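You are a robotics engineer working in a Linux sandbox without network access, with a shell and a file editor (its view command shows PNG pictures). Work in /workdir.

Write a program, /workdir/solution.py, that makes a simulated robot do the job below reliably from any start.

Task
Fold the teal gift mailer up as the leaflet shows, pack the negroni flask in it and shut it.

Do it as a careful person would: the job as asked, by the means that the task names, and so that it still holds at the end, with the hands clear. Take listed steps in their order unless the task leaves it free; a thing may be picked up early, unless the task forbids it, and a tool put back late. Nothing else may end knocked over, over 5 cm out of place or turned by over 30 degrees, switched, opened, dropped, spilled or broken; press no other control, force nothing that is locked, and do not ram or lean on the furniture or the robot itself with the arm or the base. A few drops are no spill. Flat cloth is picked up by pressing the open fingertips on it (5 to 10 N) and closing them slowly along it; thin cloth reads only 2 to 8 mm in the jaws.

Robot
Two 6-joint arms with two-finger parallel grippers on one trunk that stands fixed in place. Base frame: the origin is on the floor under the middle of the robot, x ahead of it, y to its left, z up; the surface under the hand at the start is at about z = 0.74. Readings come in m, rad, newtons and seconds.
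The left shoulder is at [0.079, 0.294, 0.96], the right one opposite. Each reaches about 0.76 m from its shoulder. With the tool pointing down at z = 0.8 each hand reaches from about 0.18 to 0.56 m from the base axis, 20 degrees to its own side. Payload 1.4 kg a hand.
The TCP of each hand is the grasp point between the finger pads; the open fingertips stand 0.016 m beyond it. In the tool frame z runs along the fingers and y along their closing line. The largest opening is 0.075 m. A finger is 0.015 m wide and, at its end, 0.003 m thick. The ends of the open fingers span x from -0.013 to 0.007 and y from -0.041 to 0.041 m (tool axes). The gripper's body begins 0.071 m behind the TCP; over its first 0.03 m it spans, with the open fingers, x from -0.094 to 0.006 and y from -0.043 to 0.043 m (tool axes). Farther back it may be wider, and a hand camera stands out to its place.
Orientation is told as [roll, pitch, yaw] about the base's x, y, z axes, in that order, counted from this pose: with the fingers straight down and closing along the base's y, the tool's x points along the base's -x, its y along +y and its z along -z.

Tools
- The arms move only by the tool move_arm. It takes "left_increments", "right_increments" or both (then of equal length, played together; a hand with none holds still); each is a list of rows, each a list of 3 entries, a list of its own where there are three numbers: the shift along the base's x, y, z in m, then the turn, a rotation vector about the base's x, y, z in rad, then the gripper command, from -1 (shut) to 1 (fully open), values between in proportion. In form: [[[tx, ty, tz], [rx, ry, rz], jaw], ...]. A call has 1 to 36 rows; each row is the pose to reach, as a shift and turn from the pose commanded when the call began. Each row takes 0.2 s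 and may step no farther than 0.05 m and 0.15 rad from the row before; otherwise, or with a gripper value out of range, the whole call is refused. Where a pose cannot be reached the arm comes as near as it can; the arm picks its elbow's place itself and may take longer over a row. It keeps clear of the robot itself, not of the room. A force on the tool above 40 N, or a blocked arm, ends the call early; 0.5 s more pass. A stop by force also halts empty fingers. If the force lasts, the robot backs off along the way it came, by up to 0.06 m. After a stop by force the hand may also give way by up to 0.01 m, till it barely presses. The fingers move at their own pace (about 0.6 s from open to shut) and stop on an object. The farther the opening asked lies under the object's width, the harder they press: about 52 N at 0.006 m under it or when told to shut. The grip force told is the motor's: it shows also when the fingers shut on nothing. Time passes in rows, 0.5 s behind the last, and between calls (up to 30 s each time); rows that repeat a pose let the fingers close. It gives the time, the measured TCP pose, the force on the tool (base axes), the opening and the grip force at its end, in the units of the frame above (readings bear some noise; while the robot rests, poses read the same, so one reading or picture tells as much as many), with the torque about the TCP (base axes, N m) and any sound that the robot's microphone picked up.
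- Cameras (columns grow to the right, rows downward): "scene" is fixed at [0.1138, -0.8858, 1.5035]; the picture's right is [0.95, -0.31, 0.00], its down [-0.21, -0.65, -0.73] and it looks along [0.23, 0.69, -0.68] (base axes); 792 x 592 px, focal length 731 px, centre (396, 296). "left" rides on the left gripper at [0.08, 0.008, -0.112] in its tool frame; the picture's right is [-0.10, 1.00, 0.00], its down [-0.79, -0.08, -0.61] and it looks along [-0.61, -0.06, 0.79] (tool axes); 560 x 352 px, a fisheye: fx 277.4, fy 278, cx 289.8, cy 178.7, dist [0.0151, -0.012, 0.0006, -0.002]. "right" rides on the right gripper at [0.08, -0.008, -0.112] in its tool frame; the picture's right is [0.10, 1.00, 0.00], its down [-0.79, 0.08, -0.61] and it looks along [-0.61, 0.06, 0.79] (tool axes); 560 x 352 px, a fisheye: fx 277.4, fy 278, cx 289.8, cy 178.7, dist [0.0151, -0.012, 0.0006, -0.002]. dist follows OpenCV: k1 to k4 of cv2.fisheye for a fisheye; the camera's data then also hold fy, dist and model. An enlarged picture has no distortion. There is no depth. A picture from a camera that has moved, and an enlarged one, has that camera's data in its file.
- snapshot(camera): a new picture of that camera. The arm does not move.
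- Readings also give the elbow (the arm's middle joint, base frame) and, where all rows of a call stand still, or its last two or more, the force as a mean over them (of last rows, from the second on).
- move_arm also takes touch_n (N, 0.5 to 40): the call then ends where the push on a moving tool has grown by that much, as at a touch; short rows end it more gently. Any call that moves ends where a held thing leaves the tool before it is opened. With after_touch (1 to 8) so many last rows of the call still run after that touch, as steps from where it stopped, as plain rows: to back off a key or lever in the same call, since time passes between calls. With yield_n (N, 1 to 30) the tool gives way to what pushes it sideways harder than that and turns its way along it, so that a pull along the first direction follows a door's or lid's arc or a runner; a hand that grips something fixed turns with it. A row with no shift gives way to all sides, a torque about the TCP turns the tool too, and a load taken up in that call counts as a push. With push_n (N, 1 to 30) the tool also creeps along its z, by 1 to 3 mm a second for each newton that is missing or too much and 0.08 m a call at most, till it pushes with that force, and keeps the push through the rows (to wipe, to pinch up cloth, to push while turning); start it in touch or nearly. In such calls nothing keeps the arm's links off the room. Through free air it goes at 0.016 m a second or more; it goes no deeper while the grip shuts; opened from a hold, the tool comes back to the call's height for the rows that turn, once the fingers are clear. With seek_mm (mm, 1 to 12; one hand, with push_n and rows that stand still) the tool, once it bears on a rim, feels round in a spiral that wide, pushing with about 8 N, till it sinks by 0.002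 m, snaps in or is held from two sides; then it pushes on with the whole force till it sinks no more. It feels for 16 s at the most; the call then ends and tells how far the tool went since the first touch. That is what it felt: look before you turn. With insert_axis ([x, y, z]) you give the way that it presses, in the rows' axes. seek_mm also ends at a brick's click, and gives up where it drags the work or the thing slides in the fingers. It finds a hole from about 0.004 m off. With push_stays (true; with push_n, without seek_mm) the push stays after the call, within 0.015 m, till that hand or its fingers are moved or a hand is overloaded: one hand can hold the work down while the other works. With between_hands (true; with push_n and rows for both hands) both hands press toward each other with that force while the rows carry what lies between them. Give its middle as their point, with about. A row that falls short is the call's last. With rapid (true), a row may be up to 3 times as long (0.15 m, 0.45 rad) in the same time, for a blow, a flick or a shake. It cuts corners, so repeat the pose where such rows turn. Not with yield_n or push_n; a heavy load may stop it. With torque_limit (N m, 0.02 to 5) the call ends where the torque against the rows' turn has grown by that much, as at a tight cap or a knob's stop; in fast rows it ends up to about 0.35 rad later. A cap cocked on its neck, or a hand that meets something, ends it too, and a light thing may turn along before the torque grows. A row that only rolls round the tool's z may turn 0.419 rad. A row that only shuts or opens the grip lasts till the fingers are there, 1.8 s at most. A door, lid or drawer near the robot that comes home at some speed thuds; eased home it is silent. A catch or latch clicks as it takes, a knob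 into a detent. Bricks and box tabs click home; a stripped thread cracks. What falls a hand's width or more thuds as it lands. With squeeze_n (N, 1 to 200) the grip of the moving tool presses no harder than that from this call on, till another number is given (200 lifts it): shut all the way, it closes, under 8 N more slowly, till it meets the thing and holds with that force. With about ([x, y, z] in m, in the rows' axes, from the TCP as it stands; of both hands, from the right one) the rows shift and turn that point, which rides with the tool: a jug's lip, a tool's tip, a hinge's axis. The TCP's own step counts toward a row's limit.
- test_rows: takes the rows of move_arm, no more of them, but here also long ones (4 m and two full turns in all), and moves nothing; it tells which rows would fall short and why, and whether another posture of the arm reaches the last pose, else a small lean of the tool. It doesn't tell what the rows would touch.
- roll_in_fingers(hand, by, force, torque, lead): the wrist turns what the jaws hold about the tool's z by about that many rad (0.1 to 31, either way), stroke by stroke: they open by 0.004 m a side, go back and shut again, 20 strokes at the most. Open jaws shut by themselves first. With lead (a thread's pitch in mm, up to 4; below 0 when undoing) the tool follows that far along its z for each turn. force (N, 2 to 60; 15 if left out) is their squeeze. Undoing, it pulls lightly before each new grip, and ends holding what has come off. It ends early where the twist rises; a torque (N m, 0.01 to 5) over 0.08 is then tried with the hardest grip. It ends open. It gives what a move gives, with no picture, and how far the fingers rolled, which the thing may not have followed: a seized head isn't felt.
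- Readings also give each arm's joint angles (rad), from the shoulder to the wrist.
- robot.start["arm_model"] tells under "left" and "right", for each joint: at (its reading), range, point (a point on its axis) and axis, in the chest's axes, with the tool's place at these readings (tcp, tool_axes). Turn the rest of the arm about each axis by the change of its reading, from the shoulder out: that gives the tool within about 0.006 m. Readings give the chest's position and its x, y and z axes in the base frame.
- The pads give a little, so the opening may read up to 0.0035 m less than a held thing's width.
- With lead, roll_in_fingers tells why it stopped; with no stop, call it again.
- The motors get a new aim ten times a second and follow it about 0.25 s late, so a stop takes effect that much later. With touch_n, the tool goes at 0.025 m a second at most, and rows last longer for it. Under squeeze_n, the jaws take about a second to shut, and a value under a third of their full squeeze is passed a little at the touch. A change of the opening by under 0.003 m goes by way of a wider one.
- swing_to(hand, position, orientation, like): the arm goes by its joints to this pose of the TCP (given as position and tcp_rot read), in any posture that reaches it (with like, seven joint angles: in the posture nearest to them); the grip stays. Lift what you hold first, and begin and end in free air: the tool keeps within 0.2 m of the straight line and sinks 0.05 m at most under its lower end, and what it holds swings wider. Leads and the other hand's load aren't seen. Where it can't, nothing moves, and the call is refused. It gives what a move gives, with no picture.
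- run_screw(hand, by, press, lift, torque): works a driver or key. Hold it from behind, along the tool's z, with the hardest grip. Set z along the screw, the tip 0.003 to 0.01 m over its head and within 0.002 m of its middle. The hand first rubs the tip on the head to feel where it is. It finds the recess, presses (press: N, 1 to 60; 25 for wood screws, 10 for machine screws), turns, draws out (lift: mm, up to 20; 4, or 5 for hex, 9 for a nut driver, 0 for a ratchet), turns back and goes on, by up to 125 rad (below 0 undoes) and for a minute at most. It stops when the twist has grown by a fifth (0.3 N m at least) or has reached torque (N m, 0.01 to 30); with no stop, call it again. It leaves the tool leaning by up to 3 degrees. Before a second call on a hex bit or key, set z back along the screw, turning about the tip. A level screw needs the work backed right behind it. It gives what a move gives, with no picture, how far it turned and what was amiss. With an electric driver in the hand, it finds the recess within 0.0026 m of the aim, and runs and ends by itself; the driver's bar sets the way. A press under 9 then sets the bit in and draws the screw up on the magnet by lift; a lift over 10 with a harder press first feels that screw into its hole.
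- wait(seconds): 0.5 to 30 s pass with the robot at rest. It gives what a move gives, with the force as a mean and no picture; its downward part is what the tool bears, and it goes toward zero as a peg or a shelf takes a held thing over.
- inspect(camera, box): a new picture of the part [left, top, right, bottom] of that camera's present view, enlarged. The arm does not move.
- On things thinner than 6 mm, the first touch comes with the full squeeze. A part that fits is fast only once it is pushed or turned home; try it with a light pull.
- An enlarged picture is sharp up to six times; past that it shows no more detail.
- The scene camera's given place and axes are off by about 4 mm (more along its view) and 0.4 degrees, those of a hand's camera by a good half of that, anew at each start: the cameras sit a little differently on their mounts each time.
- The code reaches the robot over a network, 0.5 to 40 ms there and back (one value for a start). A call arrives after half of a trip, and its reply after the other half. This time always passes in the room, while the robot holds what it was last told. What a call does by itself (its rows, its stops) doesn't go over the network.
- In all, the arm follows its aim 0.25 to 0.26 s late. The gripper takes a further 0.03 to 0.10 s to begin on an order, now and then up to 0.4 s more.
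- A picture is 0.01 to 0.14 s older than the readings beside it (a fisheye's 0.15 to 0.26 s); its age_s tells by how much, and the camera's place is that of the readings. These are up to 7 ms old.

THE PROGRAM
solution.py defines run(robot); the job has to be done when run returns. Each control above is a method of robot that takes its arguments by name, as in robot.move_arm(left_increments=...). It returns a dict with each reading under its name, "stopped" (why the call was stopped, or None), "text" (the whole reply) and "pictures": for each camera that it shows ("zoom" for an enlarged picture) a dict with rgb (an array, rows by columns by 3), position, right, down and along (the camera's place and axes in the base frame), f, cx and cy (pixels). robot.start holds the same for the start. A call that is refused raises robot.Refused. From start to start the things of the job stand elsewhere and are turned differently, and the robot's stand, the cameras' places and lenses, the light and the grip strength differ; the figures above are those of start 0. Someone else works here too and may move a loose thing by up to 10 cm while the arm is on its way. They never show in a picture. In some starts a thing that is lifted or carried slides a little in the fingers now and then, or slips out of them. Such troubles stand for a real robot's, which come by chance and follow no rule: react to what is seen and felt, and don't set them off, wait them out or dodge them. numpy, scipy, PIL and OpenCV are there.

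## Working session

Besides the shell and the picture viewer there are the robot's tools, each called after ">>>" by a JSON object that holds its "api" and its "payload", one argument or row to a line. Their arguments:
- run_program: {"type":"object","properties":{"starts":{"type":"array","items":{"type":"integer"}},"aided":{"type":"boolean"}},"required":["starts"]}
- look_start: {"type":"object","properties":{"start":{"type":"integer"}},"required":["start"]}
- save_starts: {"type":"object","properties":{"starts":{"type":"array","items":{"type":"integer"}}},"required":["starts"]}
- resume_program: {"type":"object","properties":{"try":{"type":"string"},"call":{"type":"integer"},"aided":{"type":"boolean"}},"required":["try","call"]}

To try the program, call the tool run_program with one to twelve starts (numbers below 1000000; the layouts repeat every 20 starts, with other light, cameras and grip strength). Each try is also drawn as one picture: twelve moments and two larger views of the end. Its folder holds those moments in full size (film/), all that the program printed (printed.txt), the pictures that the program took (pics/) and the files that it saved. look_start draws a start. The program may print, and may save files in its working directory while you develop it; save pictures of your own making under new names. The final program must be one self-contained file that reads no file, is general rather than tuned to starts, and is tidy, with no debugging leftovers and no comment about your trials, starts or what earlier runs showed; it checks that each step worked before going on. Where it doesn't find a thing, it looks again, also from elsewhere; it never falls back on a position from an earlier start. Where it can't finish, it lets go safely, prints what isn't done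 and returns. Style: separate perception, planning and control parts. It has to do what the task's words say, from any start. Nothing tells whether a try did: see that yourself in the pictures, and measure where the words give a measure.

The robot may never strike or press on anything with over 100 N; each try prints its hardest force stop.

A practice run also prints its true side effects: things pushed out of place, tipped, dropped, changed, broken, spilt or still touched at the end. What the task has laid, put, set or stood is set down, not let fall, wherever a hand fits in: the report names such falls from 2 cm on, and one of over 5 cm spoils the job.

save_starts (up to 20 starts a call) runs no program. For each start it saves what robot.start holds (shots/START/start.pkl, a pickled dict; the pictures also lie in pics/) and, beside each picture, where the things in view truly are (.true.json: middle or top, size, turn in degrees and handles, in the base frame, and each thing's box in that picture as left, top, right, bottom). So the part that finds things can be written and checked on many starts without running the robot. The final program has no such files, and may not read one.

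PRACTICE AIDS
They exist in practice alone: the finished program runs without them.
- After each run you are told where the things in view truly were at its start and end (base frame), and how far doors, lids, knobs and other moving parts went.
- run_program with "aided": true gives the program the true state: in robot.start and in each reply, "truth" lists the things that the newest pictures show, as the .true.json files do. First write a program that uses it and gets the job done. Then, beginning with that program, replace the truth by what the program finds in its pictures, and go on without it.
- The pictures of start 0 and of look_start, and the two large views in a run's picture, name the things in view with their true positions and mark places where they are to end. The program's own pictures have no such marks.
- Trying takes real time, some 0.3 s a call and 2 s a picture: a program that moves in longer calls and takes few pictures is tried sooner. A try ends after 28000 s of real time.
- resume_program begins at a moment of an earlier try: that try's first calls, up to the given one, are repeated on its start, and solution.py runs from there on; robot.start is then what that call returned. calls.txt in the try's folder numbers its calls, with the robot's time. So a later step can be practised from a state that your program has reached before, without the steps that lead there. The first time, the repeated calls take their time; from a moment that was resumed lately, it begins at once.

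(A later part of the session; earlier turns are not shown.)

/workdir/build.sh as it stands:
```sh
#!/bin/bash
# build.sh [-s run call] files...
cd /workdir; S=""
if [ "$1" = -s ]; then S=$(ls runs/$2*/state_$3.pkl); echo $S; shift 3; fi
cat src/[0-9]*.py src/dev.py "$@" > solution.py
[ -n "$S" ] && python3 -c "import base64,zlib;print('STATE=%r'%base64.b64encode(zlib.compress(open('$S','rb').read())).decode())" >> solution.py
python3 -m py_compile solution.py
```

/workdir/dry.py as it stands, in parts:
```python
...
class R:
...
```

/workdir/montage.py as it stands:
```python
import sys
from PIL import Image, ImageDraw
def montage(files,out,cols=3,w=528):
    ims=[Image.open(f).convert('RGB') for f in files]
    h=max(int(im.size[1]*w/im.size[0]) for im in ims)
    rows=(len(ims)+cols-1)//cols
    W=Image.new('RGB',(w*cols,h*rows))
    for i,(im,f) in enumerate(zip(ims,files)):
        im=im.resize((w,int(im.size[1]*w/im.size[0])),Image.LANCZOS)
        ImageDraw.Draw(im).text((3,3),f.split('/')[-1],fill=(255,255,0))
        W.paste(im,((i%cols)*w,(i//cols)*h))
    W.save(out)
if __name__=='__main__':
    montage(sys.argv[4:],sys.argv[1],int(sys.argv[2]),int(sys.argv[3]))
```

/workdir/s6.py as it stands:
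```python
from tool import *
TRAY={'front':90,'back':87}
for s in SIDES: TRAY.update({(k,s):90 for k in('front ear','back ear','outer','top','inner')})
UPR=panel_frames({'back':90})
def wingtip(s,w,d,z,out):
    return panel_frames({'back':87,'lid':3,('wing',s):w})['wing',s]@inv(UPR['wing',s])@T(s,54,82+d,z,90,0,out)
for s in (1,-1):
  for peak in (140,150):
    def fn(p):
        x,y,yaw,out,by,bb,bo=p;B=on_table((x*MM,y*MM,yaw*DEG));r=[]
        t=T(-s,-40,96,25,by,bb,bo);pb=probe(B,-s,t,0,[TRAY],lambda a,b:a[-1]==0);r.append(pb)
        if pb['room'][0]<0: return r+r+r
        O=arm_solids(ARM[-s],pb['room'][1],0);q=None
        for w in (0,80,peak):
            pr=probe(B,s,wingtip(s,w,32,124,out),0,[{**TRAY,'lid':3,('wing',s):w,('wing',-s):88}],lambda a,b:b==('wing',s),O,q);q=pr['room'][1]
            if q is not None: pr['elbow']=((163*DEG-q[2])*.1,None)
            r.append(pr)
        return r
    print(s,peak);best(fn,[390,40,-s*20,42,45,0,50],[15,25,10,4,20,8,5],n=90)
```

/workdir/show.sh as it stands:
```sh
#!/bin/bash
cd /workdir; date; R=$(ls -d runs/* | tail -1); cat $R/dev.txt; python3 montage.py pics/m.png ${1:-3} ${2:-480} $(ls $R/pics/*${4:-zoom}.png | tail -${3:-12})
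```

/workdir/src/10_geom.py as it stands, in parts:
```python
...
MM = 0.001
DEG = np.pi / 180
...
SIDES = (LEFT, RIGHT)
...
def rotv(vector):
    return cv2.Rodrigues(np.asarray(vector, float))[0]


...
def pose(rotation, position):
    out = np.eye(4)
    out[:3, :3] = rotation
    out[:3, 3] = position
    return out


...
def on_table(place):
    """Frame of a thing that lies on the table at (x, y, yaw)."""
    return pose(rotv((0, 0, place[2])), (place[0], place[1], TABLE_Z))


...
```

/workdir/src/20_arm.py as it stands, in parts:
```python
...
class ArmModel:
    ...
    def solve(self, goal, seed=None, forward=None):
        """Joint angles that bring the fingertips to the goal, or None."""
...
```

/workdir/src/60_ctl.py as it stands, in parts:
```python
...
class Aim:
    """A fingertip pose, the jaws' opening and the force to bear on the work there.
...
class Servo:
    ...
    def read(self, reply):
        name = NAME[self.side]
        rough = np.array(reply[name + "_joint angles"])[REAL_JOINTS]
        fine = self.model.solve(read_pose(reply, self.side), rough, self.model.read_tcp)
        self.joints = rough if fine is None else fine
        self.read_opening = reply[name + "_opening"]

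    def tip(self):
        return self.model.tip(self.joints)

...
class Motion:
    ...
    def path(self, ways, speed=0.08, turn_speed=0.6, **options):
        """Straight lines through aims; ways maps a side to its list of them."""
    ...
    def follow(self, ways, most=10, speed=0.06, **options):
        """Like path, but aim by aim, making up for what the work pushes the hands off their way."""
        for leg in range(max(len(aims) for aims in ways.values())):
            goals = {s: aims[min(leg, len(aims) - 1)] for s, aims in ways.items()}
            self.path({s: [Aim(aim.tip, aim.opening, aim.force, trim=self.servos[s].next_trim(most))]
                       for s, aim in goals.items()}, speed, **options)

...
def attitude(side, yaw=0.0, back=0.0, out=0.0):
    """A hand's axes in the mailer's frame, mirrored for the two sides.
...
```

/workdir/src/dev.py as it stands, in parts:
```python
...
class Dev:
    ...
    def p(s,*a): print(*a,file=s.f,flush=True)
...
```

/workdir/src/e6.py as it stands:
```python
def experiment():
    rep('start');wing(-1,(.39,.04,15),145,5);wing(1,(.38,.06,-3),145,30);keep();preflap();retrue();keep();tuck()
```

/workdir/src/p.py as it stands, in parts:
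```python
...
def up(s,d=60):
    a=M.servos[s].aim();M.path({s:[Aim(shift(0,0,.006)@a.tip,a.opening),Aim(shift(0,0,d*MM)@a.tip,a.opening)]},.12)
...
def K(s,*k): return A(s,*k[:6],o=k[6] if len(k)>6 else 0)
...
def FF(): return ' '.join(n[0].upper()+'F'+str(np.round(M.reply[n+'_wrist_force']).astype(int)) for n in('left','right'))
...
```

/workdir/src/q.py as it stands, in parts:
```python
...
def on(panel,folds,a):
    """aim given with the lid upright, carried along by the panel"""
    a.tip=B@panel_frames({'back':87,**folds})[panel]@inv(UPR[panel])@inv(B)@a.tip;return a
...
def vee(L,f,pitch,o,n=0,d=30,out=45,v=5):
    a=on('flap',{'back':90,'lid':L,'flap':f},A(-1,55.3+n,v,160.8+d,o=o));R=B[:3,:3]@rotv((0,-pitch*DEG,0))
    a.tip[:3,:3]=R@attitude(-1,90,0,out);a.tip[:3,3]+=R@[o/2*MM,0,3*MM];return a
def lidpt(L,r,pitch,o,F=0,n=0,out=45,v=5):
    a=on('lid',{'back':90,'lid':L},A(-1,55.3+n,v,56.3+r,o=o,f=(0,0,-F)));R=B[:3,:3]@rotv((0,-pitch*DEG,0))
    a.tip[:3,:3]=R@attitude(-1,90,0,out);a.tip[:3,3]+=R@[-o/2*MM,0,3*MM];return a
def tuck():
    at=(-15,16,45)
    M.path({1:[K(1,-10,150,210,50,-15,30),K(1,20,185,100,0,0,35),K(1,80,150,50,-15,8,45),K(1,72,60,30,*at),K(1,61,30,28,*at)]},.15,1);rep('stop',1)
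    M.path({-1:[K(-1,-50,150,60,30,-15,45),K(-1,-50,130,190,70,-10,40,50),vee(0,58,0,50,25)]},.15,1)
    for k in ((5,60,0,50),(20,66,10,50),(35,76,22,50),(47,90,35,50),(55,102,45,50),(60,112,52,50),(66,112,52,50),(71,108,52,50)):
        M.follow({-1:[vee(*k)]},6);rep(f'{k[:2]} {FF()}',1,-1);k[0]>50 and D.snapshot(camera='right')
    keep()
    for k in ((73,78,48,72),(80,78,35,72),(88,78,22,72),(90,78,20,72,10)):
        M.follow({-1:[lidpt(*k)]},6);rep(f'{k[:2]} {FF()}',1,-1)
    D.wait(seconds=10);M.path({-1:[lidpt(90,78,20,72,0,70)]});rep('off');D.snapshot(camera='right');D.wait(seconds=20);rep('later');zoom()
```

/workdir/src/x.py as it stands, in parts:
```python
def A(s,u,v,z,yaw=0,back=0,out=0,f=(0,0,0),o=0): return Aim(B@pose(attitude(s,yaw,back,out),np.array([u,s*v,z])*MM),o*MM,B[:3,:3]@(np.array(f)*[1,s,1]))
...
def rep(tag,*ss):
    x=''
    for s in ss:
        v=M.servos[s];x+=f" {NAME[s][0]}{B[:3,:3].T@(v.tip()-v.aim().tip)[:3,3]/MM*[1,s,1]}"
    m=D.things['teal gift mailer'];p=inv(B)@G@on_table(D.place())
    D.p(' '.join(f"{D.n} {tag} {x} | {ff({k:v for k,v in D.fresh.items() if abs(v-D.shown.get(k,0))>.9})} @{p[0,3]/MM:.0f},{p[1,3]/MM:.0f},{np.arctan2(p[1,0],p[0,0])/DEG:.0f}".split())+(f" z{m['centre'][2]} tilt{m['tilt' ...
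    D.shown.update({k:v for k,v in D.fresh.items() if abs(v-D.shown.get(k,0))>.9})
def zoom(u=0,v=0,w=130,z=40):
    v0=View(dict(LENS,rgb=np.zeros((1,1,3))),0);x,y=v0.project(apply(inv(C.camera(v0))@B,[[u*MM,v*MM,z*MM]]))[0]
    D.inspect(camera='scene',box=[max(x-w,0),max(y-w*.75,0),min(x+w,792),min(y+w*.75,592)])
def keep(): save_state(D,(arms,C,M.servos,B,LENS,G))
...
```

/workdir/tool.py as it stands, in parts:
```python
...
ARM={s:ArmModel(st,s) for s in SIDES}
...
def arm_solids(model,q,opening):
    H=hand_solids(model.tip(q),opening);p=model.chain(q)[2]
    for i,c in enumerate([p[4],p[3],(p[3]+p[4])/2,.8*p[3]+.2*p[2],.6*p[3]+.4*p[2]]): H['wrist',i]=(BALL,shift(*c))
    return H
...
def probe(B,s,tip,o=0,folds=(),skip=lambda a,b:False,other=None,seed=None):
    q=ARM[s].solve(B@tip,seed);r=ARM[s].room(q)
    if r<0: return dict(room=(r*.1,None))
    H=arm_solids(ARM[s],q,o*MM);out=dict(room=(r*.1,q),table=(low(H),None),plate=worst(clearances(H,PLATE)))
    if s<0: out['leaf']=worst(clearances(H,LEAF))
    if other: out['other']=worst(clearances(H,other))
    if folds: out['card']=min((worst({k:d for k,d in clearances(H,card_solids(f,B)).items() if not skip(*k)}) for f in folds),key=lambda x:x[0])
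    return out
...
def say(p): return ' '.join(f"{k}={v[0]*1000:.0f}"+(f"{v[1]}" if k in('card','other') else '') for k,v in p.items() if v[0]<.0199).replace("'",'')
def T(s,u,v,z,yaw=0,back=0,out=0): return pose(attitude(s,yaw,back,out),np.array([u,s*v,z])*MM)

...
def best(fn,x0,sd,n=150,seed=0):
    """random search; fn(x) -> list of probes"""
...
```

View /workdir/pics/m.png

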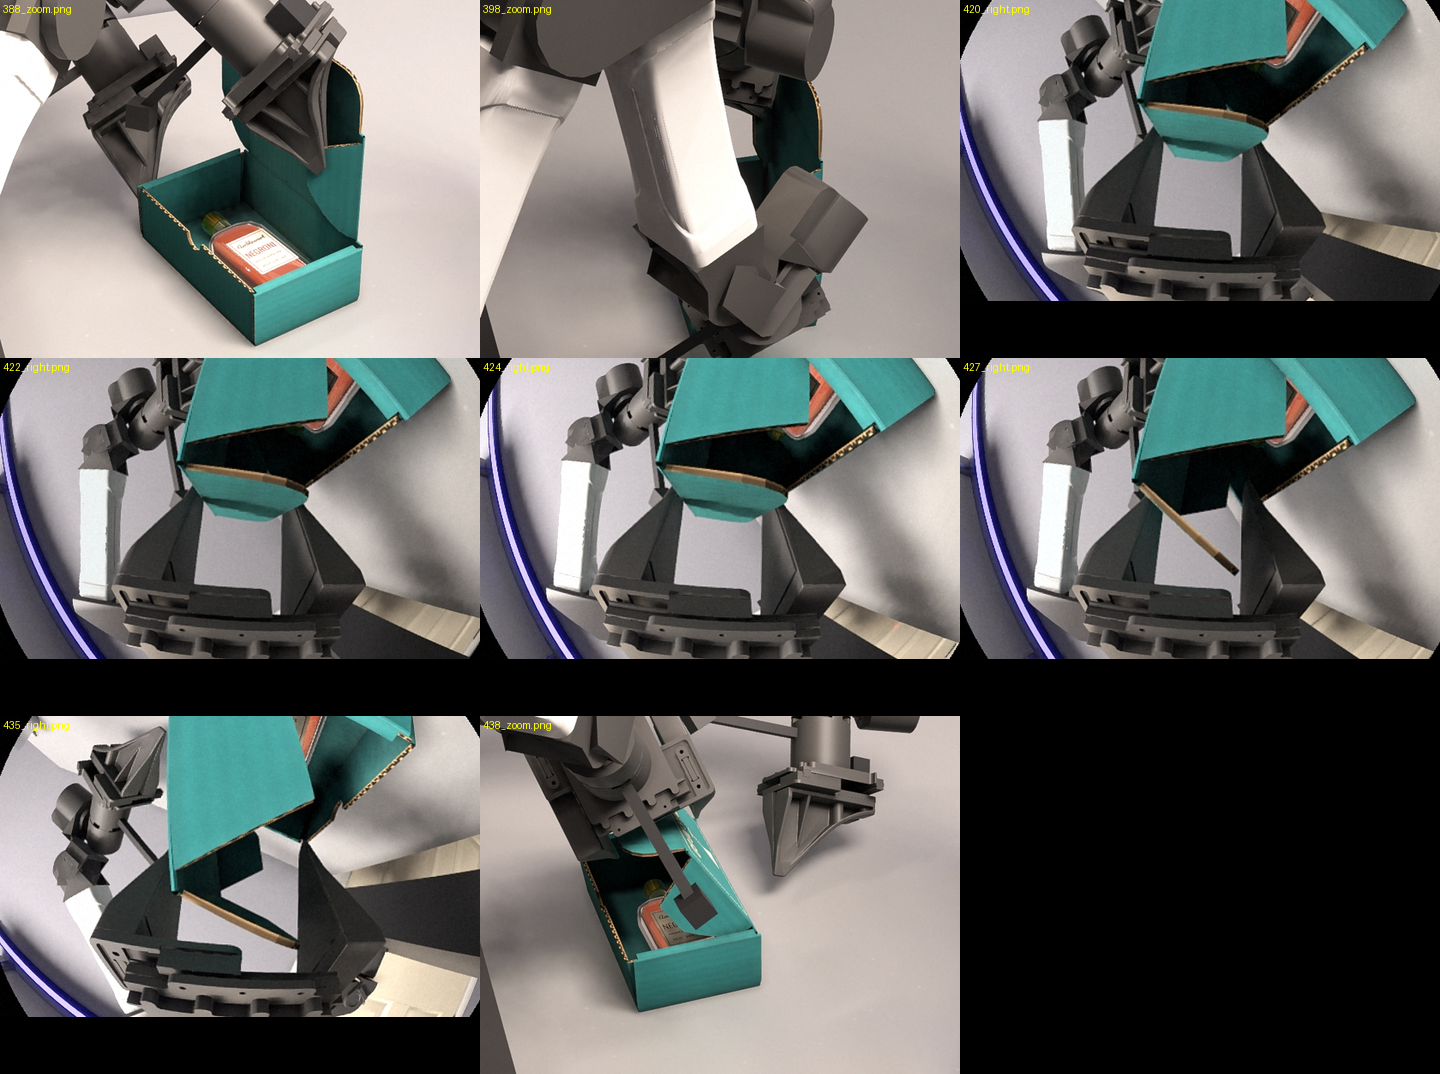

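```bash
cd /workdir && python3 - <<'E'
s=open('src/q.py').read()
s=s[:s.index('def tuck')]+'''def corner(L,f,d=28,e=28,out=45,v=5):
    fo={'back':91,'lid':L,'flap':f};a=on('flap',fo,A(-1,55.3,v,160.8+d));b=on('lid',fo,A(-1,55.3,v,160.8-e))
    w=B[:3,:3].T@(b.tip-a.tip)[:3,3];R=B[:3,:3]@rotv((0,-np.arctan2(w[2],w[0]),0))
    return Aim(pose(R@attitude(-1,90,0,out),(a.tip+b.tip)[:3,3]/2+R@[0,0,3*MM]),np.linalg.norm(w))
def tuck():
    at=(-15,16,45)
    M.path({1:[K(1,-10,150,210,50,-15,30),K(1,20,185,100,0,0,35),K(1,85,150,50,-15,8,45),K(1,78,50,30,*at),K(1,61,30,28,*at)]},.15,1);rep('stop',1)
    M.path({-1:[K(-1,-50,150,60,30,-15,45),K(-1,-50,130,200,70,-10,40,72),vee(0,58,-5,72,25)]},.15,1)
    for i,k in enumerate((vee(5,60,-10,72),vee(20,66,-12,72),vee(32,74,-12,72),corner(40,84,30,30),corner(48,94),corner(55,104),corner(60,112),corner(65,112),corner(70,108))):
        M.follow({-1:[k]},6);rep(f'{i} o{M.servos[-1].read_opening/MM:.0f}/{k.opening/MM:.0f} {FF()}',1,-1);i in(3,6,8) and D.snapshot(camera='right')
    keep()
    for k in ((73,76,10,72),(80,76,10,72),(88,76,10,72),(90,76,10,72,10)):
        M.follow({-1:[lidpt(*k)]},6);rep(f'{k[:2]} {FF()}',1,-1)
    D.wait(seconds=10);M.path({-1:[lidpt(90,78,10,72,0,70)]});rep('off');D.snapshot(camera='right');D.wait(seconds=20);rep('later');zoom()
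'''
open('src/q.py','w').write(s)
open('src/e6.py','w').write('''def experiment():
    rep('start');tuck()
''')
E
./build.sh -s 071 347 src/x.py src/p.py src/q.py src/e6.py && timeout 250 python3 dry.py
```

```text
runs/071_start0/state_347.pkl
349 M.path({1:[K(1,-10,150,210,50,-15,30),K(1,20,185,1 [((jump, 1), -316)]
dry done
```

>>> {"api": "resume_program", "payload": {
  "try": "071_start0",
  "call": 347,
  "aided": true
}}

```text
start 0: the program ran to its end; ended at 662 s after 26 calls; force stops 0; side effects: none; picture: runs/072_start0/film.png
truly, at the start (base frame, m): teal gift mailer middle [0.29, -0.026, 0.741], turned -94.0 degrees; negroni flask middle [0.45, 0.341, 0.753], turned 97.0 degrees; teal gift mailer inside top [0.294, -0.026, 0.743], turned -94.0 degrees; teal gift mailer left inner wall middle [0.303, 0.156, 0.741], turned to 0.0 degrees (shut 90.0, open 0.0); teal gift mailer left wall top middle [0.301, 0.126, 0.741], turned to 0.0 degrees (shut 90.0, open 0.0); teal gift mailer left outer wall middle [0.299, 0.095, 0.741], turned to -0.0 degrees (shut 90.0, open 0.0); teal gift mailer left back ear middle [0.378, 0.082, 0.741], turned to 0.0 degrees (shut 90.0, open 0.0); teal gift mailer right outer wall middle [0.282, -0.146, 0.741], turned to -0.0 degrees (shut 90.0, open 0.0); teal gift mailer right front ear middle [0.203, -0.133, 0.741], turned to -0.0 degrees (shut 90.0, open 0.0); teal gift mailer front wall middle [0.209, -0.02, 0.741], turned to 0.0 degrees (shut 90.0, open 0.0); teal gift mailer left front ear middle [0.218, 0.093, 0.741], turned to -0.0 degrees (shut 90.0, open 0.0); teal gift mailer right wall top middle [0.28, -0.177, 0.741], turned to 0.0 degrees (shut 90.0, open 0.0); teal gift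 mailer left lid wing middle [0.459, 0.065, 0.741], turned to 0.0 degrees (shut 90.0, open 0.0); teal gift mailer right back ear middle [0.363, -0.144, 0.741], turned to 0.0 degrees (shut 90.0, open 0.0); teal gift mailer back wall middle [0.372, -0.031, 0.741], turned to -0.0 degrees (shut 90.0, open 0.0); teal gift mailer right inner wall middle [0.278, -0.207, 0.741], turned to 0.0 degrees (shut 90.0, open 0.0)
truly, at the end (base frame, m): teal gift mailer middle [0.332, 0.072, 0.741], turned -92.0 degrees; negroni flask middle [0.35, 0.066, 0.756], turned 1.0 degrees; teal gift mailer inside top [0.336, 0.072, 0.743], turned -92.0 degrees; teal gift mailer tuck flap middle [0.317, 0.072, 0.889], turned to 56.0 degrees (shut 90.0, open 0.0); teal gift mailer lid middle [0.366, 0.07, 0.842], turned to 35.8 degrees (shut 90.0, open 0.0); teal gift mailer back wall middle [0.389, 0.07, 0.769], turned to 83.4 degrees (shut 90.0, open 0.0); teal gift mailer right lid wing middle [0.345, -0.013, 0.833], turned to 84.1 degrees (shut 90.0, open 0.0); teal gift mailer left back ear middle [0.369, 0.16, 0.77], turned to 89.6 degrees (shut 90.0, open 0.0); teal gift mailer right wall top middle [0.328, -0.018, 0.797], turned to 82.9 degrees (shut 90.0, open 0.0); teal gift mailer left lid wing middle [0.352, 0.154, 0.833], turned to 86.9 degrees (shut 90.0, open 0.0); teal gift mailer front wall middle [0.278, 0.074, 0.769], turned to 90.6 degrees (shut 90.0, open 0.0); teal gift mailer right inner wall middle [0.328, -0.015, 0.77], turned to 96.3 degrees (shut 90.0, open 0.0); teal gift mailer right outer wall middle [0.328, -0.022, 0.769], turned to 89.5 degrees (shut 90.0, open 0.0); teal gift mailer right back ear middle [0.362, -0.02, 0.77], turned to 89.4 degrees (shut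 90.0, open 0.0); teal gift mailer left inner wall middle [0.335, 0.158, 0.77], turned to 91.7 degrees (shut 90.0, open 0.0); teal gift mailer left wall top middle [0.335, 0.162, 0.797], turned to 87.5 degrees (shut 90.0, open 0.0)
truly, parts that move: teal gift mailer left inner wall turns from 90 (shut) to 0 (open) degrees: 0 at the start, 0 to 91.7 on the way, 91.7 at the end; teal gift mailer left wall top turns from 90 (shut) to 0 (open) degrees: 0 at the start, 0 to 88.3 on the way, 87.5 at the end; teal gift mailer left outer wall turns from 90 (shut) to 0 (open) degrees: -0 at the start, -0 to 89.5 on the way, 89.5 at the end; teal gift mailer left back ear turns from 90 (shut) to 0 (open) degrees: 0 at the start, 0 to 89.6 on the way, 89.6 at the end; teal gift mailer right outer wall turns from 90 (shut) to 0 (open) degrees: -0 at the start, -0 to 90.4 on the way, 89.5 at the end; teal gift mailer right front ear turns from 90 (shut) to 0 (open) degrees: -0 at the start, -0 to -0 on the way, -0 at the end; teal gift mailer front wall turns from 90 (shut) to 0 (open) degrees: 0 at the start, 0 to 90.8 on the way, 90.6 at the end; teal gift mailer left front ear turns from 90 (shut) to 0 (open) degrees: -0 at the start, -0 to -0 on the way, -0 at the end
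```

```bash
cd /workdir && ./show.sh 3 480 9 '[tm]'
```

```text
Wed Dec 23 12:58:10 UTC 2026
348 start | Router=90 Rinner=96 Rtop=83 Rbear=89 flap=56 front=91 Rwing=84 Lwing=87 lid=1.5 back=85 Ltop=88 Linner=91 Louter=90 @-0,0,-0
349 stop l[-3.4 0.8 0.7] | Lbear=89 @-5,2,2
351 0 o72/72 LF[ 5 0 -2] RF[5 1 2] l[ 0.4 -0.8 0.2] r[-0.3 -0.3 2.7] | flap=67 lid=8.2 @-5,2,2
352 1 o72/72 LF[ 5 0 -2] RF[4 2 0] l[ 0.4 -0.8 0.3] r[-5.8 1.9 -1.5] | flap=56 back=89 lid=-0.3 @-5,2,2
353 2 o72/72 LF[ 4 0 -2] RF[6 2 0] l[ 0.4 -0.8 0.4] r[ 5.3 1.4 -0.3] | lid=4.2 @-5,2,2
354 3 o45/46 LF[ 4 0 -1] RF[ 4 -2 12] l[ 0.4 -0.8 0.5] r[10.5 1. 5.4] | lid=-2.5 flap=64 @-40,6,-5
  !! 356 move_arm ['stopped in row 1 (right hand): the held thing left the tool; the commanded pose is now the measured one']
357 4 o45/40 LF[ 1 -1 0] RF[-1 -4 22] l[ 0.1 -0.8 0. ] r[ 9.1 -5.2 11.9] | lid=7.5 @-38,7,-6
358 5 o45/37 LF[ 0 1 -1] RF[-3 -7 18] l[ 0.1 -0.8 0. ] r[ 6.9 -6.6 13.8] | flap=61 lid=35 Rwing=85 @-36,7,-7 z0.753 tilt12
359 6 o44/33 LF[0 0 0] RF[1 1 9] l[ 0.1 -0.8 0. ] r[ 7.2 -6.7 7.9] | flap=55 lid=63 Rwing=88 Lwing=88 @-32,6,-6 z0.766 tilt28
361 7 o42/33 LF[ 0 0 -1] RF[-6 -2 19] l[ 0.2 -0.8 0.1] r[ 6.6 -6.5 11. ] | flap=49 lid=71 back=83 @-32,6,-6 z0.763 tilt24
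362 8 o41/35 LF[2 0 0] RF[-7 0 21] l[ 0.2 -0.8 0.1] r[ 6.8 -12.6 18.8] | flap=42 lid=74 @-26,9,-10 z0.762 tilt22
== checkpoint 363
364 (73, 76) LF[ 1 1 -1] RF[ 0 -2 9] l[ 0.3 -0.8 0.1] r[17.3 -8.3 9.8] | flap=56 lid=54 @-11,9,-4
365 (80, 76) LF[1 0 0] RF[-2 -6 17] l[ 0.3 -0.8 0.1] r[20.1 -9.4 15.3] | lid=58 @-10,10,-5 z0.744 tilt3
366 (88, 76) LF[ 1 -1 0] RF[-4 -5 20] l[ 0.3 -0.8 0.1] r[ 24.6 -16.3 22.4] | lid=63 @-8,17,-4 z0.746 tilt5
367 (90, 76) LF[0 0 0] RF[-7 -6 25] l[ 0.3 -0.8 0.1] r[ 22.6 -14.2 17.1] | @-7,17,-4 z0.746 tilt5
  !! 369 move_arm ['stopped in row 5 (right hand): the held thing left the tool; the commanded pose is now the measured one']
370 off | lid=36 Rwing=84 Lwing=87 @-52,8,-1
372 later | @-52,8,-1
```

View /workdir/pics/m.png

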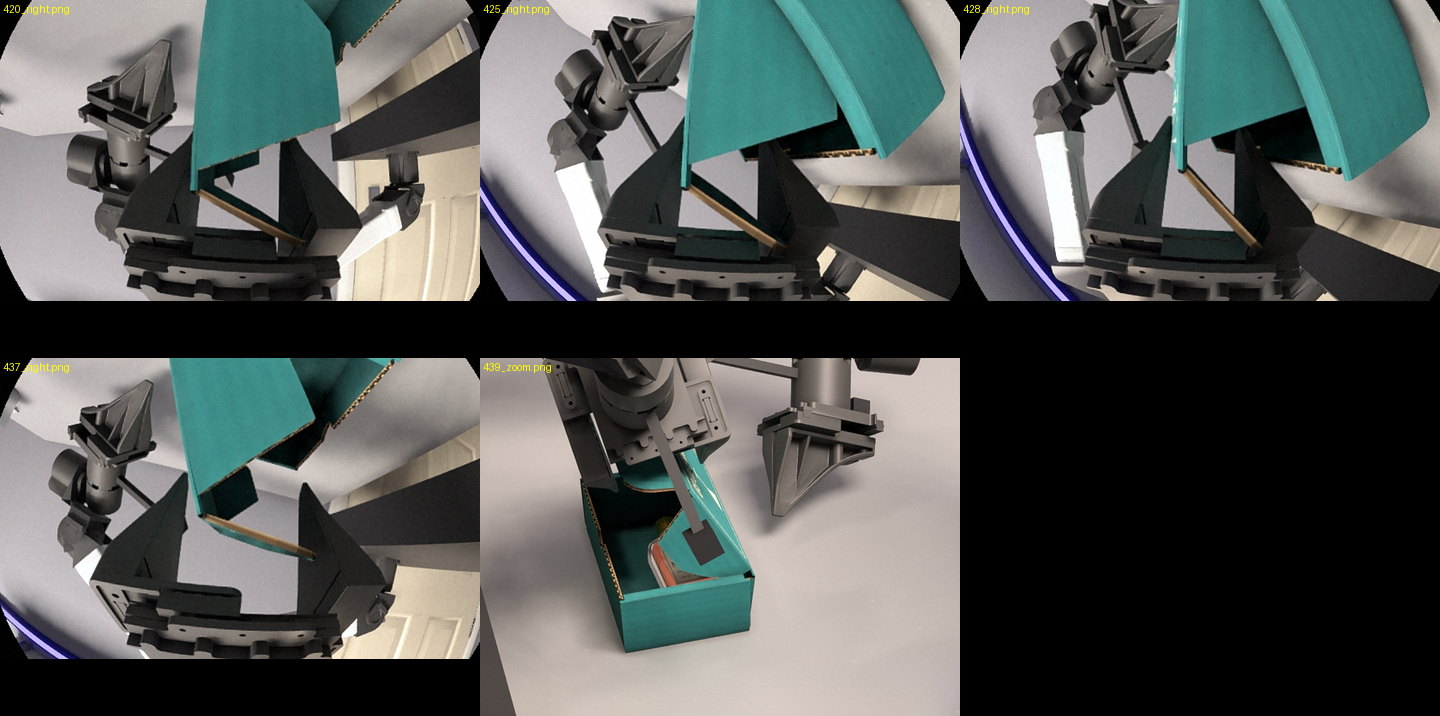

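```bash
cd /workdir && python3 - <<'E'
s=open('src/q.py').read()
s=s[:s.index('def vee')]+'''def lidpt(L,r,pitch,o,F=0,n=0,out=42,v=8):
    a=on('lid',{'back':91,'lid':L},A(1,55.3+n,v,56.3+r,o=o,f=(0,0,-F)));R=B[:3,:3]@rotv((0,-pitch*DEG,0))
    a.tip[:3,:3]=R@attitude(1,90,0,out);a.tip[:3,3]+=R@[-o/2*MM,0,3*MM];return a
def corner(L,f,d=28,e=28,out=42,v=8):
    fo={'back':91,'lid':L,'flap':f};a=on('flap',fo,A(1,55.3,v,160.8+d));b=on('lid',fo,A(1,55.3,v,160.8-e))
    w=B[:3,:3].T@(b.tip-a.tip)[:3,3];R=B[:3,:3]@rotv((0,-np.arctan2(w[2],w[0]),0))
    return Aim(pose(R@attitude(1,90,0,out),(a.tip+b.tip)[:3,3]/2+R@[0,0,3*MM]),np.linalg.norm(w))
def tuck():
    global EXPECT
    def go(keys,snap=1):
        for i,k in enumerate(keys): M.follow({1:[k]},6);rep(f'{i} o{M.servos[1].read_opening/MM:.0f}/{k.opening/MM:.0f} {FF()}',1,-1)
        snap and D.snapshot(camera='left')
    M.path({-1:[K(-1,-70,140,60,40,-15,45),K(-1,-95,60,70,80,-33,30),K(-1,-72,0,42,90,-40,25),K(-1,-58,0,38,90,-43,25)],1:[K(1,-10,60,240,90,-35,35,72),lidpt(-5,150,0,72,0,14),lidpt(-5,88,-5,72,0,10)]},.15,1);rep('ready')
    go([lidpt(L,87,p,72) for L,p in((5,-8),(20,-12),(35,-16),(48,-18),(57,-18))])
    go([lidpt(57,77,-16,70),corner(57,56),corner(57,70)])
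    EXPECT=({'front':90,'back':90,'lid':57,'flap':70,**{(k,s):90 for s in SIDES for k in('front ear','back ear','outer','top','inner','wing')}},())
    rear=lambda u,z=28:K(-1,u,12,z,0,14,25,72)
    M.path({-1:[K(-1,-72,5,42,90,-40,25),K(-1,-85,110,60,70,-25,25),K(-1,-30,160,80,30,-5,15,72),K(-1,80,120,90,0,5,15,72),K(-1,78,25,50,0,14,25,72),rear(70),rear(61)]},.15,1);rep('rear',-1);EXPECT=None;keep()
    go([corner(57,85),corner(58,100),corner(60,112)]);go([corner(65,112),corner(70,108)]);keep()
    go([lidpt(*k) for k in ((73,76,15,72),(80,76,10,72),(88,76,10,72),(90,76,10,72,10))],0)
    D.wait(seconds=5);M.path({1:[lidpt(90,78,10,72,0,70)],-1:[rear(80,40)]});rep('off');D.snapshot(camera='left');D.wait(seconds=20);rep('later');zoom()
'''
open('src/q.py','w').write(s)
E
./build.sh -s 071 347 src/x.py src/p.py src/q.py src/e6.py && timeout 250 python3 dry.py
```

```text
runs/071_start0/state_347.pkl
349 M.path({-1:[K(-1,-70,140,60,40,-15,45),K(-1,-95,60 [((jump, 1), -392), ((motor, plate), 4)]
352 self.path({s: [Aim(aim.tip, aim.opening, aim.force [(((finger, -1, 0), rail), 12), (((finger, -1, 1), rail), 20)]
353 self.path({s: [Aim(aim.tip, aim.opening, aim.force [(((finger, -1, 0), rail), 3), (((finger, -1, 1), rail), 6), (((finger, -1, 2), rail), 16)]
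354 self.path({s: [Aim(aim.tip, aim.opening, aim.force [(((finger, -1, 0), rail), -2), (((finger, -1, 1), rail), 1), (((finger, -1, 2), rail), 5)]
356 self.path({s: [Aim(aim.tip, aim.opening, aim.force [(((finger, -1, 0), rail), 6), (((finger, -1, 1), rail), 8), (((finger, -1, 2), rail), 8)]
357 self.path({s: [Aim(aim.tip, aim.opening, aim.force [(((finger, -1, 0), rail), 10), (((finger, -1, 1), rail), 10), (((finger, -1, 2), rail), 10)]
358 self.path({s: [Aim(aim.tip, aim.opening, aim.force [((rail, rail), 8), (((finger, -1, 2), rail), 8), (((finger, -1, 3), rail), 8)]
FAILED [('experiment', "rep('start');tuck()"), ('tuck', 'M.path({-1:[K(-1,-72,5,42,90,-40,25),K(-1,-85,110,'), ('path', 'raise Failed(f"the {NAME[s]} hand cannot reach its')] the right hand cannot reach its work
dry done
```

```bash
cd /workdir && cat > s7.py <<'E'
exec(open('s6.py').read().split('for s in (1,-1):')[0])
exec(open('src/x.py').read().split('def W')[0]);exec(open('src/q.py').read())
for pl in((.38,.06,0),(.41,.06,0)):
  B=on_table(np.array(pl)*(1,1,DEG))
  S=lambda a:arm_solids(ARM[1],ARM[1].solve(a.tip),a.opening)
  for a in (lidpt(-5,88,-5,72,0,10),lidpt(35,87,-16,72),lidpt(57,87,-18,72),corner(60,112),corner(70,108)): print(say(probe(np.eye(4),1,a.tip,72)),(ARM[1].solve(a.tip)/DEG).round(),end=';')
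  print()
  F=lambda L,f:{**TRAY,'lid':L,'flap':f,('wing',1):88,('wing',-1):88}
  def el(p):
    if p['room'][1] is not None: p['elbow']=((161*DEG-p['room'][1][2])*.1,None)
    return p
  O=[S(lidpt(57,87,-18,72)),S(corner(57,70))]
  best(lambda x:[el(probe(B,-1,T(-1,-58,12,30,*x),0,[F(57,56)],lambda a,b:a[-1]==0,o)) for o in O],[70,-35,42],[20,6,6],80)
  O=[S(corner(57,70))]
  best(lambda x:[el(probe(B,-1,T(-1,61,12,28,*x),72,[F(57,70)],lambda a,b:a[-1] in(0,1),o)) for o in O],[0,10,25],[4,6,6],80)
  best(lambda x:[el(probe(B,-1,T(-1,61,5,28,*x),0,[F(57,70)],lambda a,b:a[-1] in(0,1),o)) for o in O],[0,10,35],[20,6,6],80)
E
timeout 280 python3 s7.py
```

```text
 [ 21.  26.  94.  46.  50. -62.]; [ 23.  23. 103.  49.  46. -58.]; [ 24.  22. 110.  43.  45. -57.]; [ 33.   5. 148. -18.  68. -58.]; [ 37.  10. 157. -37.  74. -59.];
[105. -38.  28.] | plate=8 other=3(rail, (finger, -1, 0)) card=6(rail, flap) | plate=8 other=17(rail, (finger, -1, 0)) card=6(rail, flap)
[18. 10. 25.] | room=17 table=16 card=12((finger, -1, 2), lid)
[-10.  10.  24.] | room=19 card=17((finger, -1, 2), lid)
 [ 20.  33.  84.  51.  49. -64.]; [ 21.  29.  93.  54.  46. -61.]; [ 22.  28. 101.  48.  45. -59.]; [ 30.  10. 142. -16.  66. -61.]; [ 33.  13. 151. -34.  71. -62.];
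[106. -40.  49.] | table=14 plate=7 card=3(rail, flap) | table=14 plate=7 card=3(rail, flap)
[13. 10. 38.] | room=16 table=9 card=10((finger, -1, 2), back)
[-46.  12.  30.] | room=17 other=17(camera, (finger, 1, 1)) card=12(rail, lid)
```

```bash
cd /workdir && python3 - <<'E'
s=open('src/q.py').read()
s=s.replace('out=42,v=8','out=42,v=-30').replace('d=28,e=28','d=31,e=28')
s=s[:s.index('def tuck')]+'''def tuck():
    def go(keys,snap=1):
        for i,k in enumerate(keys): M.follow({1:[k]},6);rep(f'{i} o{M.servos[1].read_opening/MM:.0f}/{k.opening/MM:.0f} {FF()}',1,-1)
        snap and D.snapshot(camera='left')
    at=(0,0,33)
    M.path({-1:[K(-1,-30,150,80,10,-5,45),K(-1,-5,100,80,*at),K(-1,-5,91,66,*at)],1:[K(1,-10,30,240,90,-35,35,72),lidpt(-5,150,0,72,0,14),lidpt(-5,88,-5,72,0,10)]},.15,.7);rep('ready',-1)
    M.path({-1:[K(-1,-5,90,58,*at),A(-1,-5,90,58,*at,f=(0,0,-20))]});rep(f'hold {FF()}',-1)
    go([lidpt(L,87,p,72) for L,p in((5,-8),(20,-12),(35,-16),(48,-18),(57,-18))])
    go([lidpt(57,77,-16,70),corner(57,56),corner(57,70)],0);keep()
    go([corner(57,85),corner(58,100),corner(60,112)]);go([corner(65,112),corner(69,108)]);keep()
    go([lidpt(*k) for k in ((73,76,15,72),(80,76,10,72),(88,76,10,72),(90,76,10,72,10))],0)
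    D.wait(seconds=5);up(-1);M.path({1:[lidpt(90,78,10,72,0,70)]});rep('off');D.snapshot(camera='left');D.wait(seconds=20);rep('later');zoom()
'''
open('src/q.py','w').write(s)
E
./build.sh -s 071 347 src/x.py src/p.py src/q.py src/e6.py && timeout 250 python3 dry.py
```

```text
runs/071_start0/state_347.pkl
349 M.path({-1:[K(-1,-30,150,80,10,-5,45),K(-1,-5,100, [((jump, 1), -301)]
dry done
```

>>> {"api": "resume_program", "payload": {
  "try": "071_start0",
  "call": 347,
  "aided": true
}}

```text
start 0: the program ran to its end; ended at 654 s after 29 calls; force stops 0; side effects: none; picture: runs/073_start0/film.png
truly, at the start (base frame, m): teal gift mailer middle [0.29, -0.026, 0.741], turned -94.0 degrees; negroni flask middle [0.45, 0.341, 0.753], turned 97.0 degrees; teal gift mailer inside top [0.294, -0.026, 0.743], turned -94.0 degrees; teal gift mailer left inner wall middle [0.303, 0.156, 0.741], turned to 0.0 degrees (shut 90.0, open 0.0); teal gift mailer left wall top middle [0.301, 0.126, 0.741], turned to 0.0 degrees (shut 90.0, open 0.0); teal gift mailer left outer wall middle [0.299, 0.095, 0.741], turned to -0.0 degrees (shut 90.0, open 0.0); teal gift mailer left back ear middle [0.378, 0.082, 0.741], turned to 0.0 degrees (shut 90.0, open 0.0); teal gift mailer right outer wall middle [0.282, -0.146, 0.741], turned to -0.0 degrees (shut 90.0, open 0.0); teal gift mailer right front ear middle [0.203, -0.133, 0.741], turned to -0.0 degrees (shut 90.0, open 0.0); teal gift mailer front wall middle [0.209, -0.02, 0.741], turned to 0.0 degrees (shut 90.0, open 0.0); teal gift mailer left front ear middle [0.218, 0.093, 0.741], turned to -0.0 degrees (shut 90.0, open 0.0); teal gift mailer right wall top middle [0.28, -0.177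, 0.741], turned to 0.0 degrees (shut 90.0, open 0.0); teal gift mailer left lid wing middle [0.459, 0.065, 0.741], turned to 0.0 degrees (shut 90.0, open 0.0); teal gift mailer right back ear middle [0.363, -0.144, 0.741], turned to 0.0 degrees (shut 90.0, open 0.0); teal gift mailer back wall middle [0.372, -0.031, 0.741], turned to -0.0 degrees (shut 90.0, open 0.0); teal gift mailer right inner wall middle [0.278, -0.207, 0.741], turned to 0.0 degrees (shut 90.0, open 0.0)
truly, at the end (base frame, m): teal gift mailer middle [0.379, 0.066, 0.741], turned -94.0 degrees; negroni flask middle [0.38, 0.063, 0.756], turned 0.0 degrees; teal gift mailer inside top [0.383, 0.066, 0.743], turned -94.0 degrees; teal gift mailer tuck flap middle [0.322, 0.07, 0.85], turned to 47.8 degrees (shut 90.0, open 0.0); teal gift mailer right lid wing middle [0.371, -0.016, 0.81], turned to 88.6 degrees (shut 90.0, open 0.0); teal gift mailer right wall top middle [0.373, -0.023, 0.797], turned to 83.0 degrees (shut 90.0, open 0.0); teal gift mailer lid middle [0.388, 0.065, 0.826], turned to 54.0 degrees (shut 90.0, open 0.0); teal gift mailer right inner wall middle [0.373, -0.02, 0.77], turned to 96.2 degrees (shut 90.0, open 0.0); teal gift mailer right outer wall middle [0.372, -0.027, 0.769], turned to 90.3 degrees (shut 90.0, open 0.0); teal gift mailer front wall middle [0.326, 0.07, 0.769], turned to 91.4 degrees (shut 90.0, open 0.0); teal gift mailer left lid wing middle [0.382, 0.149, 0.81], turned to 87.8 degrees (shut 90.0, open 0.0); teal gift mailer back wall middle [0.432, 0.062, 0.769], turned to 91.4 degrees (shut 90.0, open 0.0); mailer leaflet middle [0.575, -0.435, 0.873], turned -90.0 degrees
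truly, parts that move: teal gift mailer left inner wall turns from 90 (shut) to 0 (open) degrees: 0 at the start, 0 to 91.2 on the way, 91.2 at the end; teal gift mailer left wall top turns from 90 (shut) to 0 (open) degrees: 0 at the start, 0 to 88.1 on the way, 88.1 at the end; teal gift mailer left outer wall turns from 90 (shut) to 0 (open) degrees: -0 at the start, -0 to 89.5 on the way, 89.5 at the end; teal gift mailer left back ear turns from 90 (shut) to 0 (open) degrees: 0 at the start, 0 to 89.5 on the way, 89.5 at the end; teal gift mailer right outer wall turns from 90 (shut) to 0 (open) degrees: -0 at the start, -0 to 90.5 on the way, 90.3 at the end; teal gift mailer right front ear turns from 90 (shut) to 0 (open) degrees: -0 at the start, -0 to 90.1 on the way, 90 at the end; teal gift mailer front wall turns from 90 (shut) to 0 (open) degrees: 0 at the start, 0 to 91.4 on the way, 91.4 at the end; teal gift mailer left front ear turns from 90 (shut) to 0 (open) degrees: -0 at the start, -0 to 89.5 on the way, 89.5 at the end
```

```bash
cd /workdir && ./show.sh 3 480 9 '[tm]'
```

```text
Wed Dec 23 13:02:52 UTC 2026
348 start | Rfear=90 Router=90 Rinner=96 Rtop=83 Rbear=89 flap=56 front=91 Rwing=84 Lwing=87 lid=1.5 back=85 Ltop=88 Linner=91 @-0,0,-0
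349 ready r[-1.2 -0.6 0.6] | Lbear=89 @-0,0,-0
350 hold LF[-4 1 -1] RF[ 0 -3 21] r[-2.7 0.6 -2.8] | Router=90 @-0,0,-0
351 0 o72/72 LF[ 3 0 -2] RF[ 0 -4 22] l[4.7 0.1 0.2] r[-2.8 0.4 -2.8] | lid=9.0 @-0,0,-0
352 1 o72/72 LF[5 0 1] RF[ 0 -3 22] l[ 7.3 -0.6 1.2] r[-2.8 0.4 -2.8] | lid=12 back=91 @-0,0,-0
353 2 o72/72 LF[5 0 1] RF[ 0 -4 22] l[ 2.5 -0.7 0.1] r[-2.9 0.4 -2.8] | Rwing=87 lid=31 @-0,0,-0
354 3 o72/72 LF[ 4 -1 2] RF[ 2 -4 22] l[ 0.5 -1.4 1.2] r[-2.9 0.4 -2.7] | Rwing=89 lid=46 Lfear=90 @-0,0,-0
355 4 o72/72 LF[5 0 1] RF[ 1 -4 22] l[-0.2 0. 0.3] r[-2.9 0.3 -2.7] | lid=56 Lwing=88 @-0,0,-0
357 0 o70/70 LF[-1 1 4] RF[ 1 -4 22] l[-7.9 0.1 0.5] r[-2.8 0.3 -2.7] | lid=60 Louter=90 @-0,0,-0
358 1 o54/53 LF[ 3 -1 0] RF[ 0 -4 24] l[-6.7 1.4 0.7] r[-2.9 0.3 -2.7] | @-0,0,-0
359 2 o50/50 LF[ 2 -1 0] RF[ 1 -5 22] l[-4.4 1.5 -0.8] r[-2.9 0.3 -2.7] | flap=63 @-0,0,-0
== checkpoint 359
360 0 o45/45 LF[ 0 -2 1] RF[ 1 -4 21] l[-6.7 2.2 -2.8] r[-2.8 0.3 -2.7] | flap=71 lid=61 @-0,0,-0
361 1 o40/40 LF[-1 -1 1] RF[ 0 -3 22] l[-5.3 1.5 -2.4] r[-2.8 0.3 -2.7] | flap=88 lid=62 @-0,0,-0
362 2 o36/35 LF[-6 4 6] RF[ 2 -4 20] l[-7.5 1.1 -5.4] r[-2.7 0.3 -2.8] | flap=96 lid=67 @-0,0,-0
364 0 o36/35 LF[-8 5 8] RF[ 1 -4 21] l[-9. 0.8 -7.4] r[-2.7 0.3 -2.8] | flap=91 lid=72 @-0,0,-0
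365 1 o38/37 LF[-10 7 10] RF[ 1 -3 21] l[-7. 0.9 -5. ] r[-2.6 0.4 -2.8] | flap=88 lid=75 @-0,0,-0
== checkpoint 366
367 0 o72/72 LF[-4 2 1] RF[ 0 -3 22] l[18.5 -5.5 12.3] r[-2.8 0.3 -2.7] | flap=72 lid=66 @-0,0,-0
368 1 o72/72 LF[-3 2 2] RF[ 2 -4 21] l[11.5 -2. 5.4] r[-2.8 0.3 -2.7] | flap=61 lid=70 @-0,0,-0
369 2 o72/72 LF[1 0 4] RF[ 3 -4 22] l[ 3.6 -0.2 1.2] r[-2.8 0.3 -2.7] | flap=56 lid=84 @-0,0,-0
370 3 o71/72 LF[-3 6 16] RF[ 2 -3 21] l[ 2. 0.8 -1.1] r[-2.7 0.3 -2.8] | flap=43 lid=86 @-0,0,-0
373 off | flap=48 lid=54 @-5,3,-3
375 later | @-5,3,-3
```

View /workdir/pics/m.png

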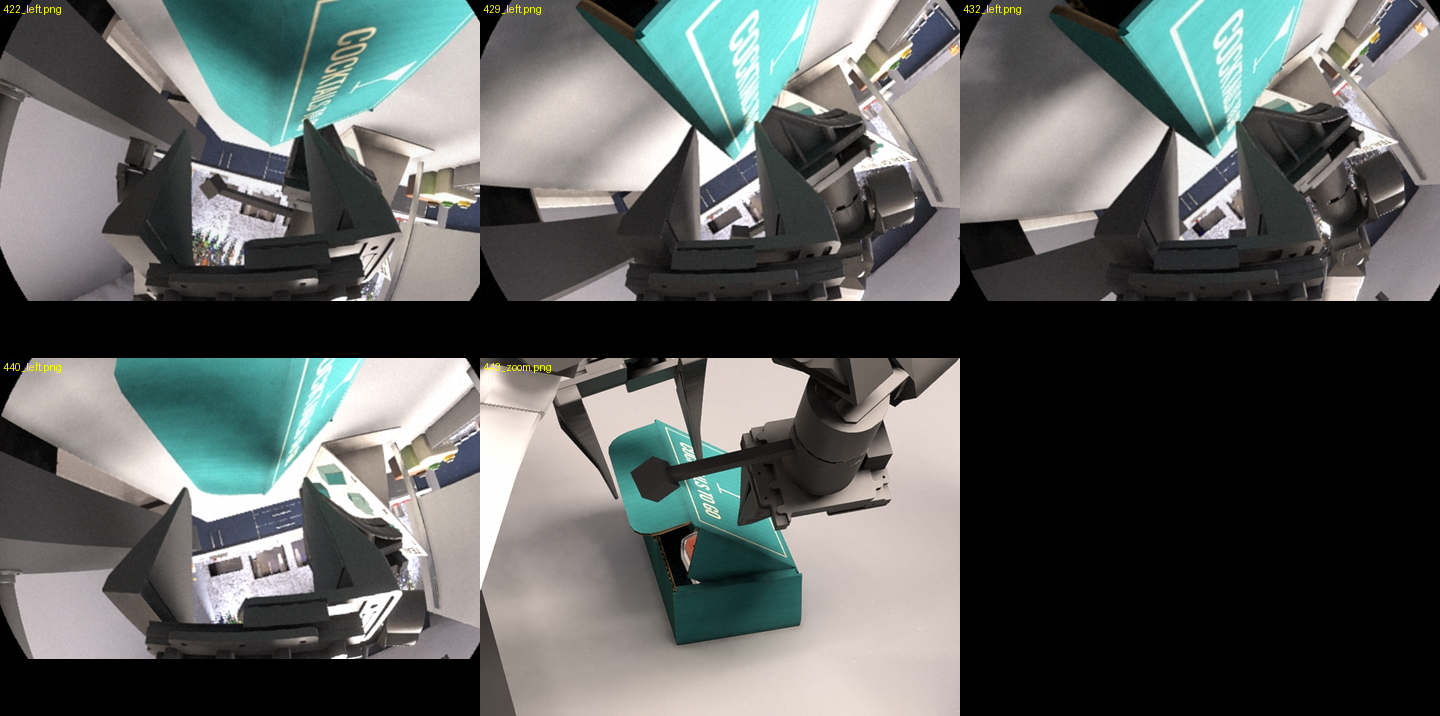

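```bash
cd /workdir && python3 - <<'E'
s=open('src/q.py').read()
a=s.index("    go([lidpt(L,87");b=s.index("    go([lidpt(*k)")
s=s[:a]+'''    go([lidpt(L,r,p,72) for L,r,p in((5,87,-8),(20,87,-12),(35,85,-16),(48,80,-18))],0)
    M.path({1:[corner(48,56)]})
    go([corner(48,75),corner(48,95),corner(48,110),corner(50,116),corner(52,116)]);keep()
    go([corner(58,116),corner(63,114),corner(68,110)]);keep()
'''+s[b:]
s=s.replace("((73,76,15,72),(80,76,10,72)","((72,76,35,50),(76,76,20,72),(82,76,10,72)")
s=s.replace("up(-1);M.path({1:[lidpt(90,78,10,72,0,70)]});","M.path({1:[lidpt(90,78,10,72,0,70)]});up(-1);")
open('src/q.py','w').write(s)
E
./build.sh -s 071 347 src/x.py src/p.py src/q.py src/e6.py && timeout 250 python3 dry.py
```

```text
runs/071_start0/state_347.pkl
349 M.path({-1:[K(-1,-30,150,80,10,-5,45),K(-1,-5,100, [((jump, 1), -301)]
dry done
```

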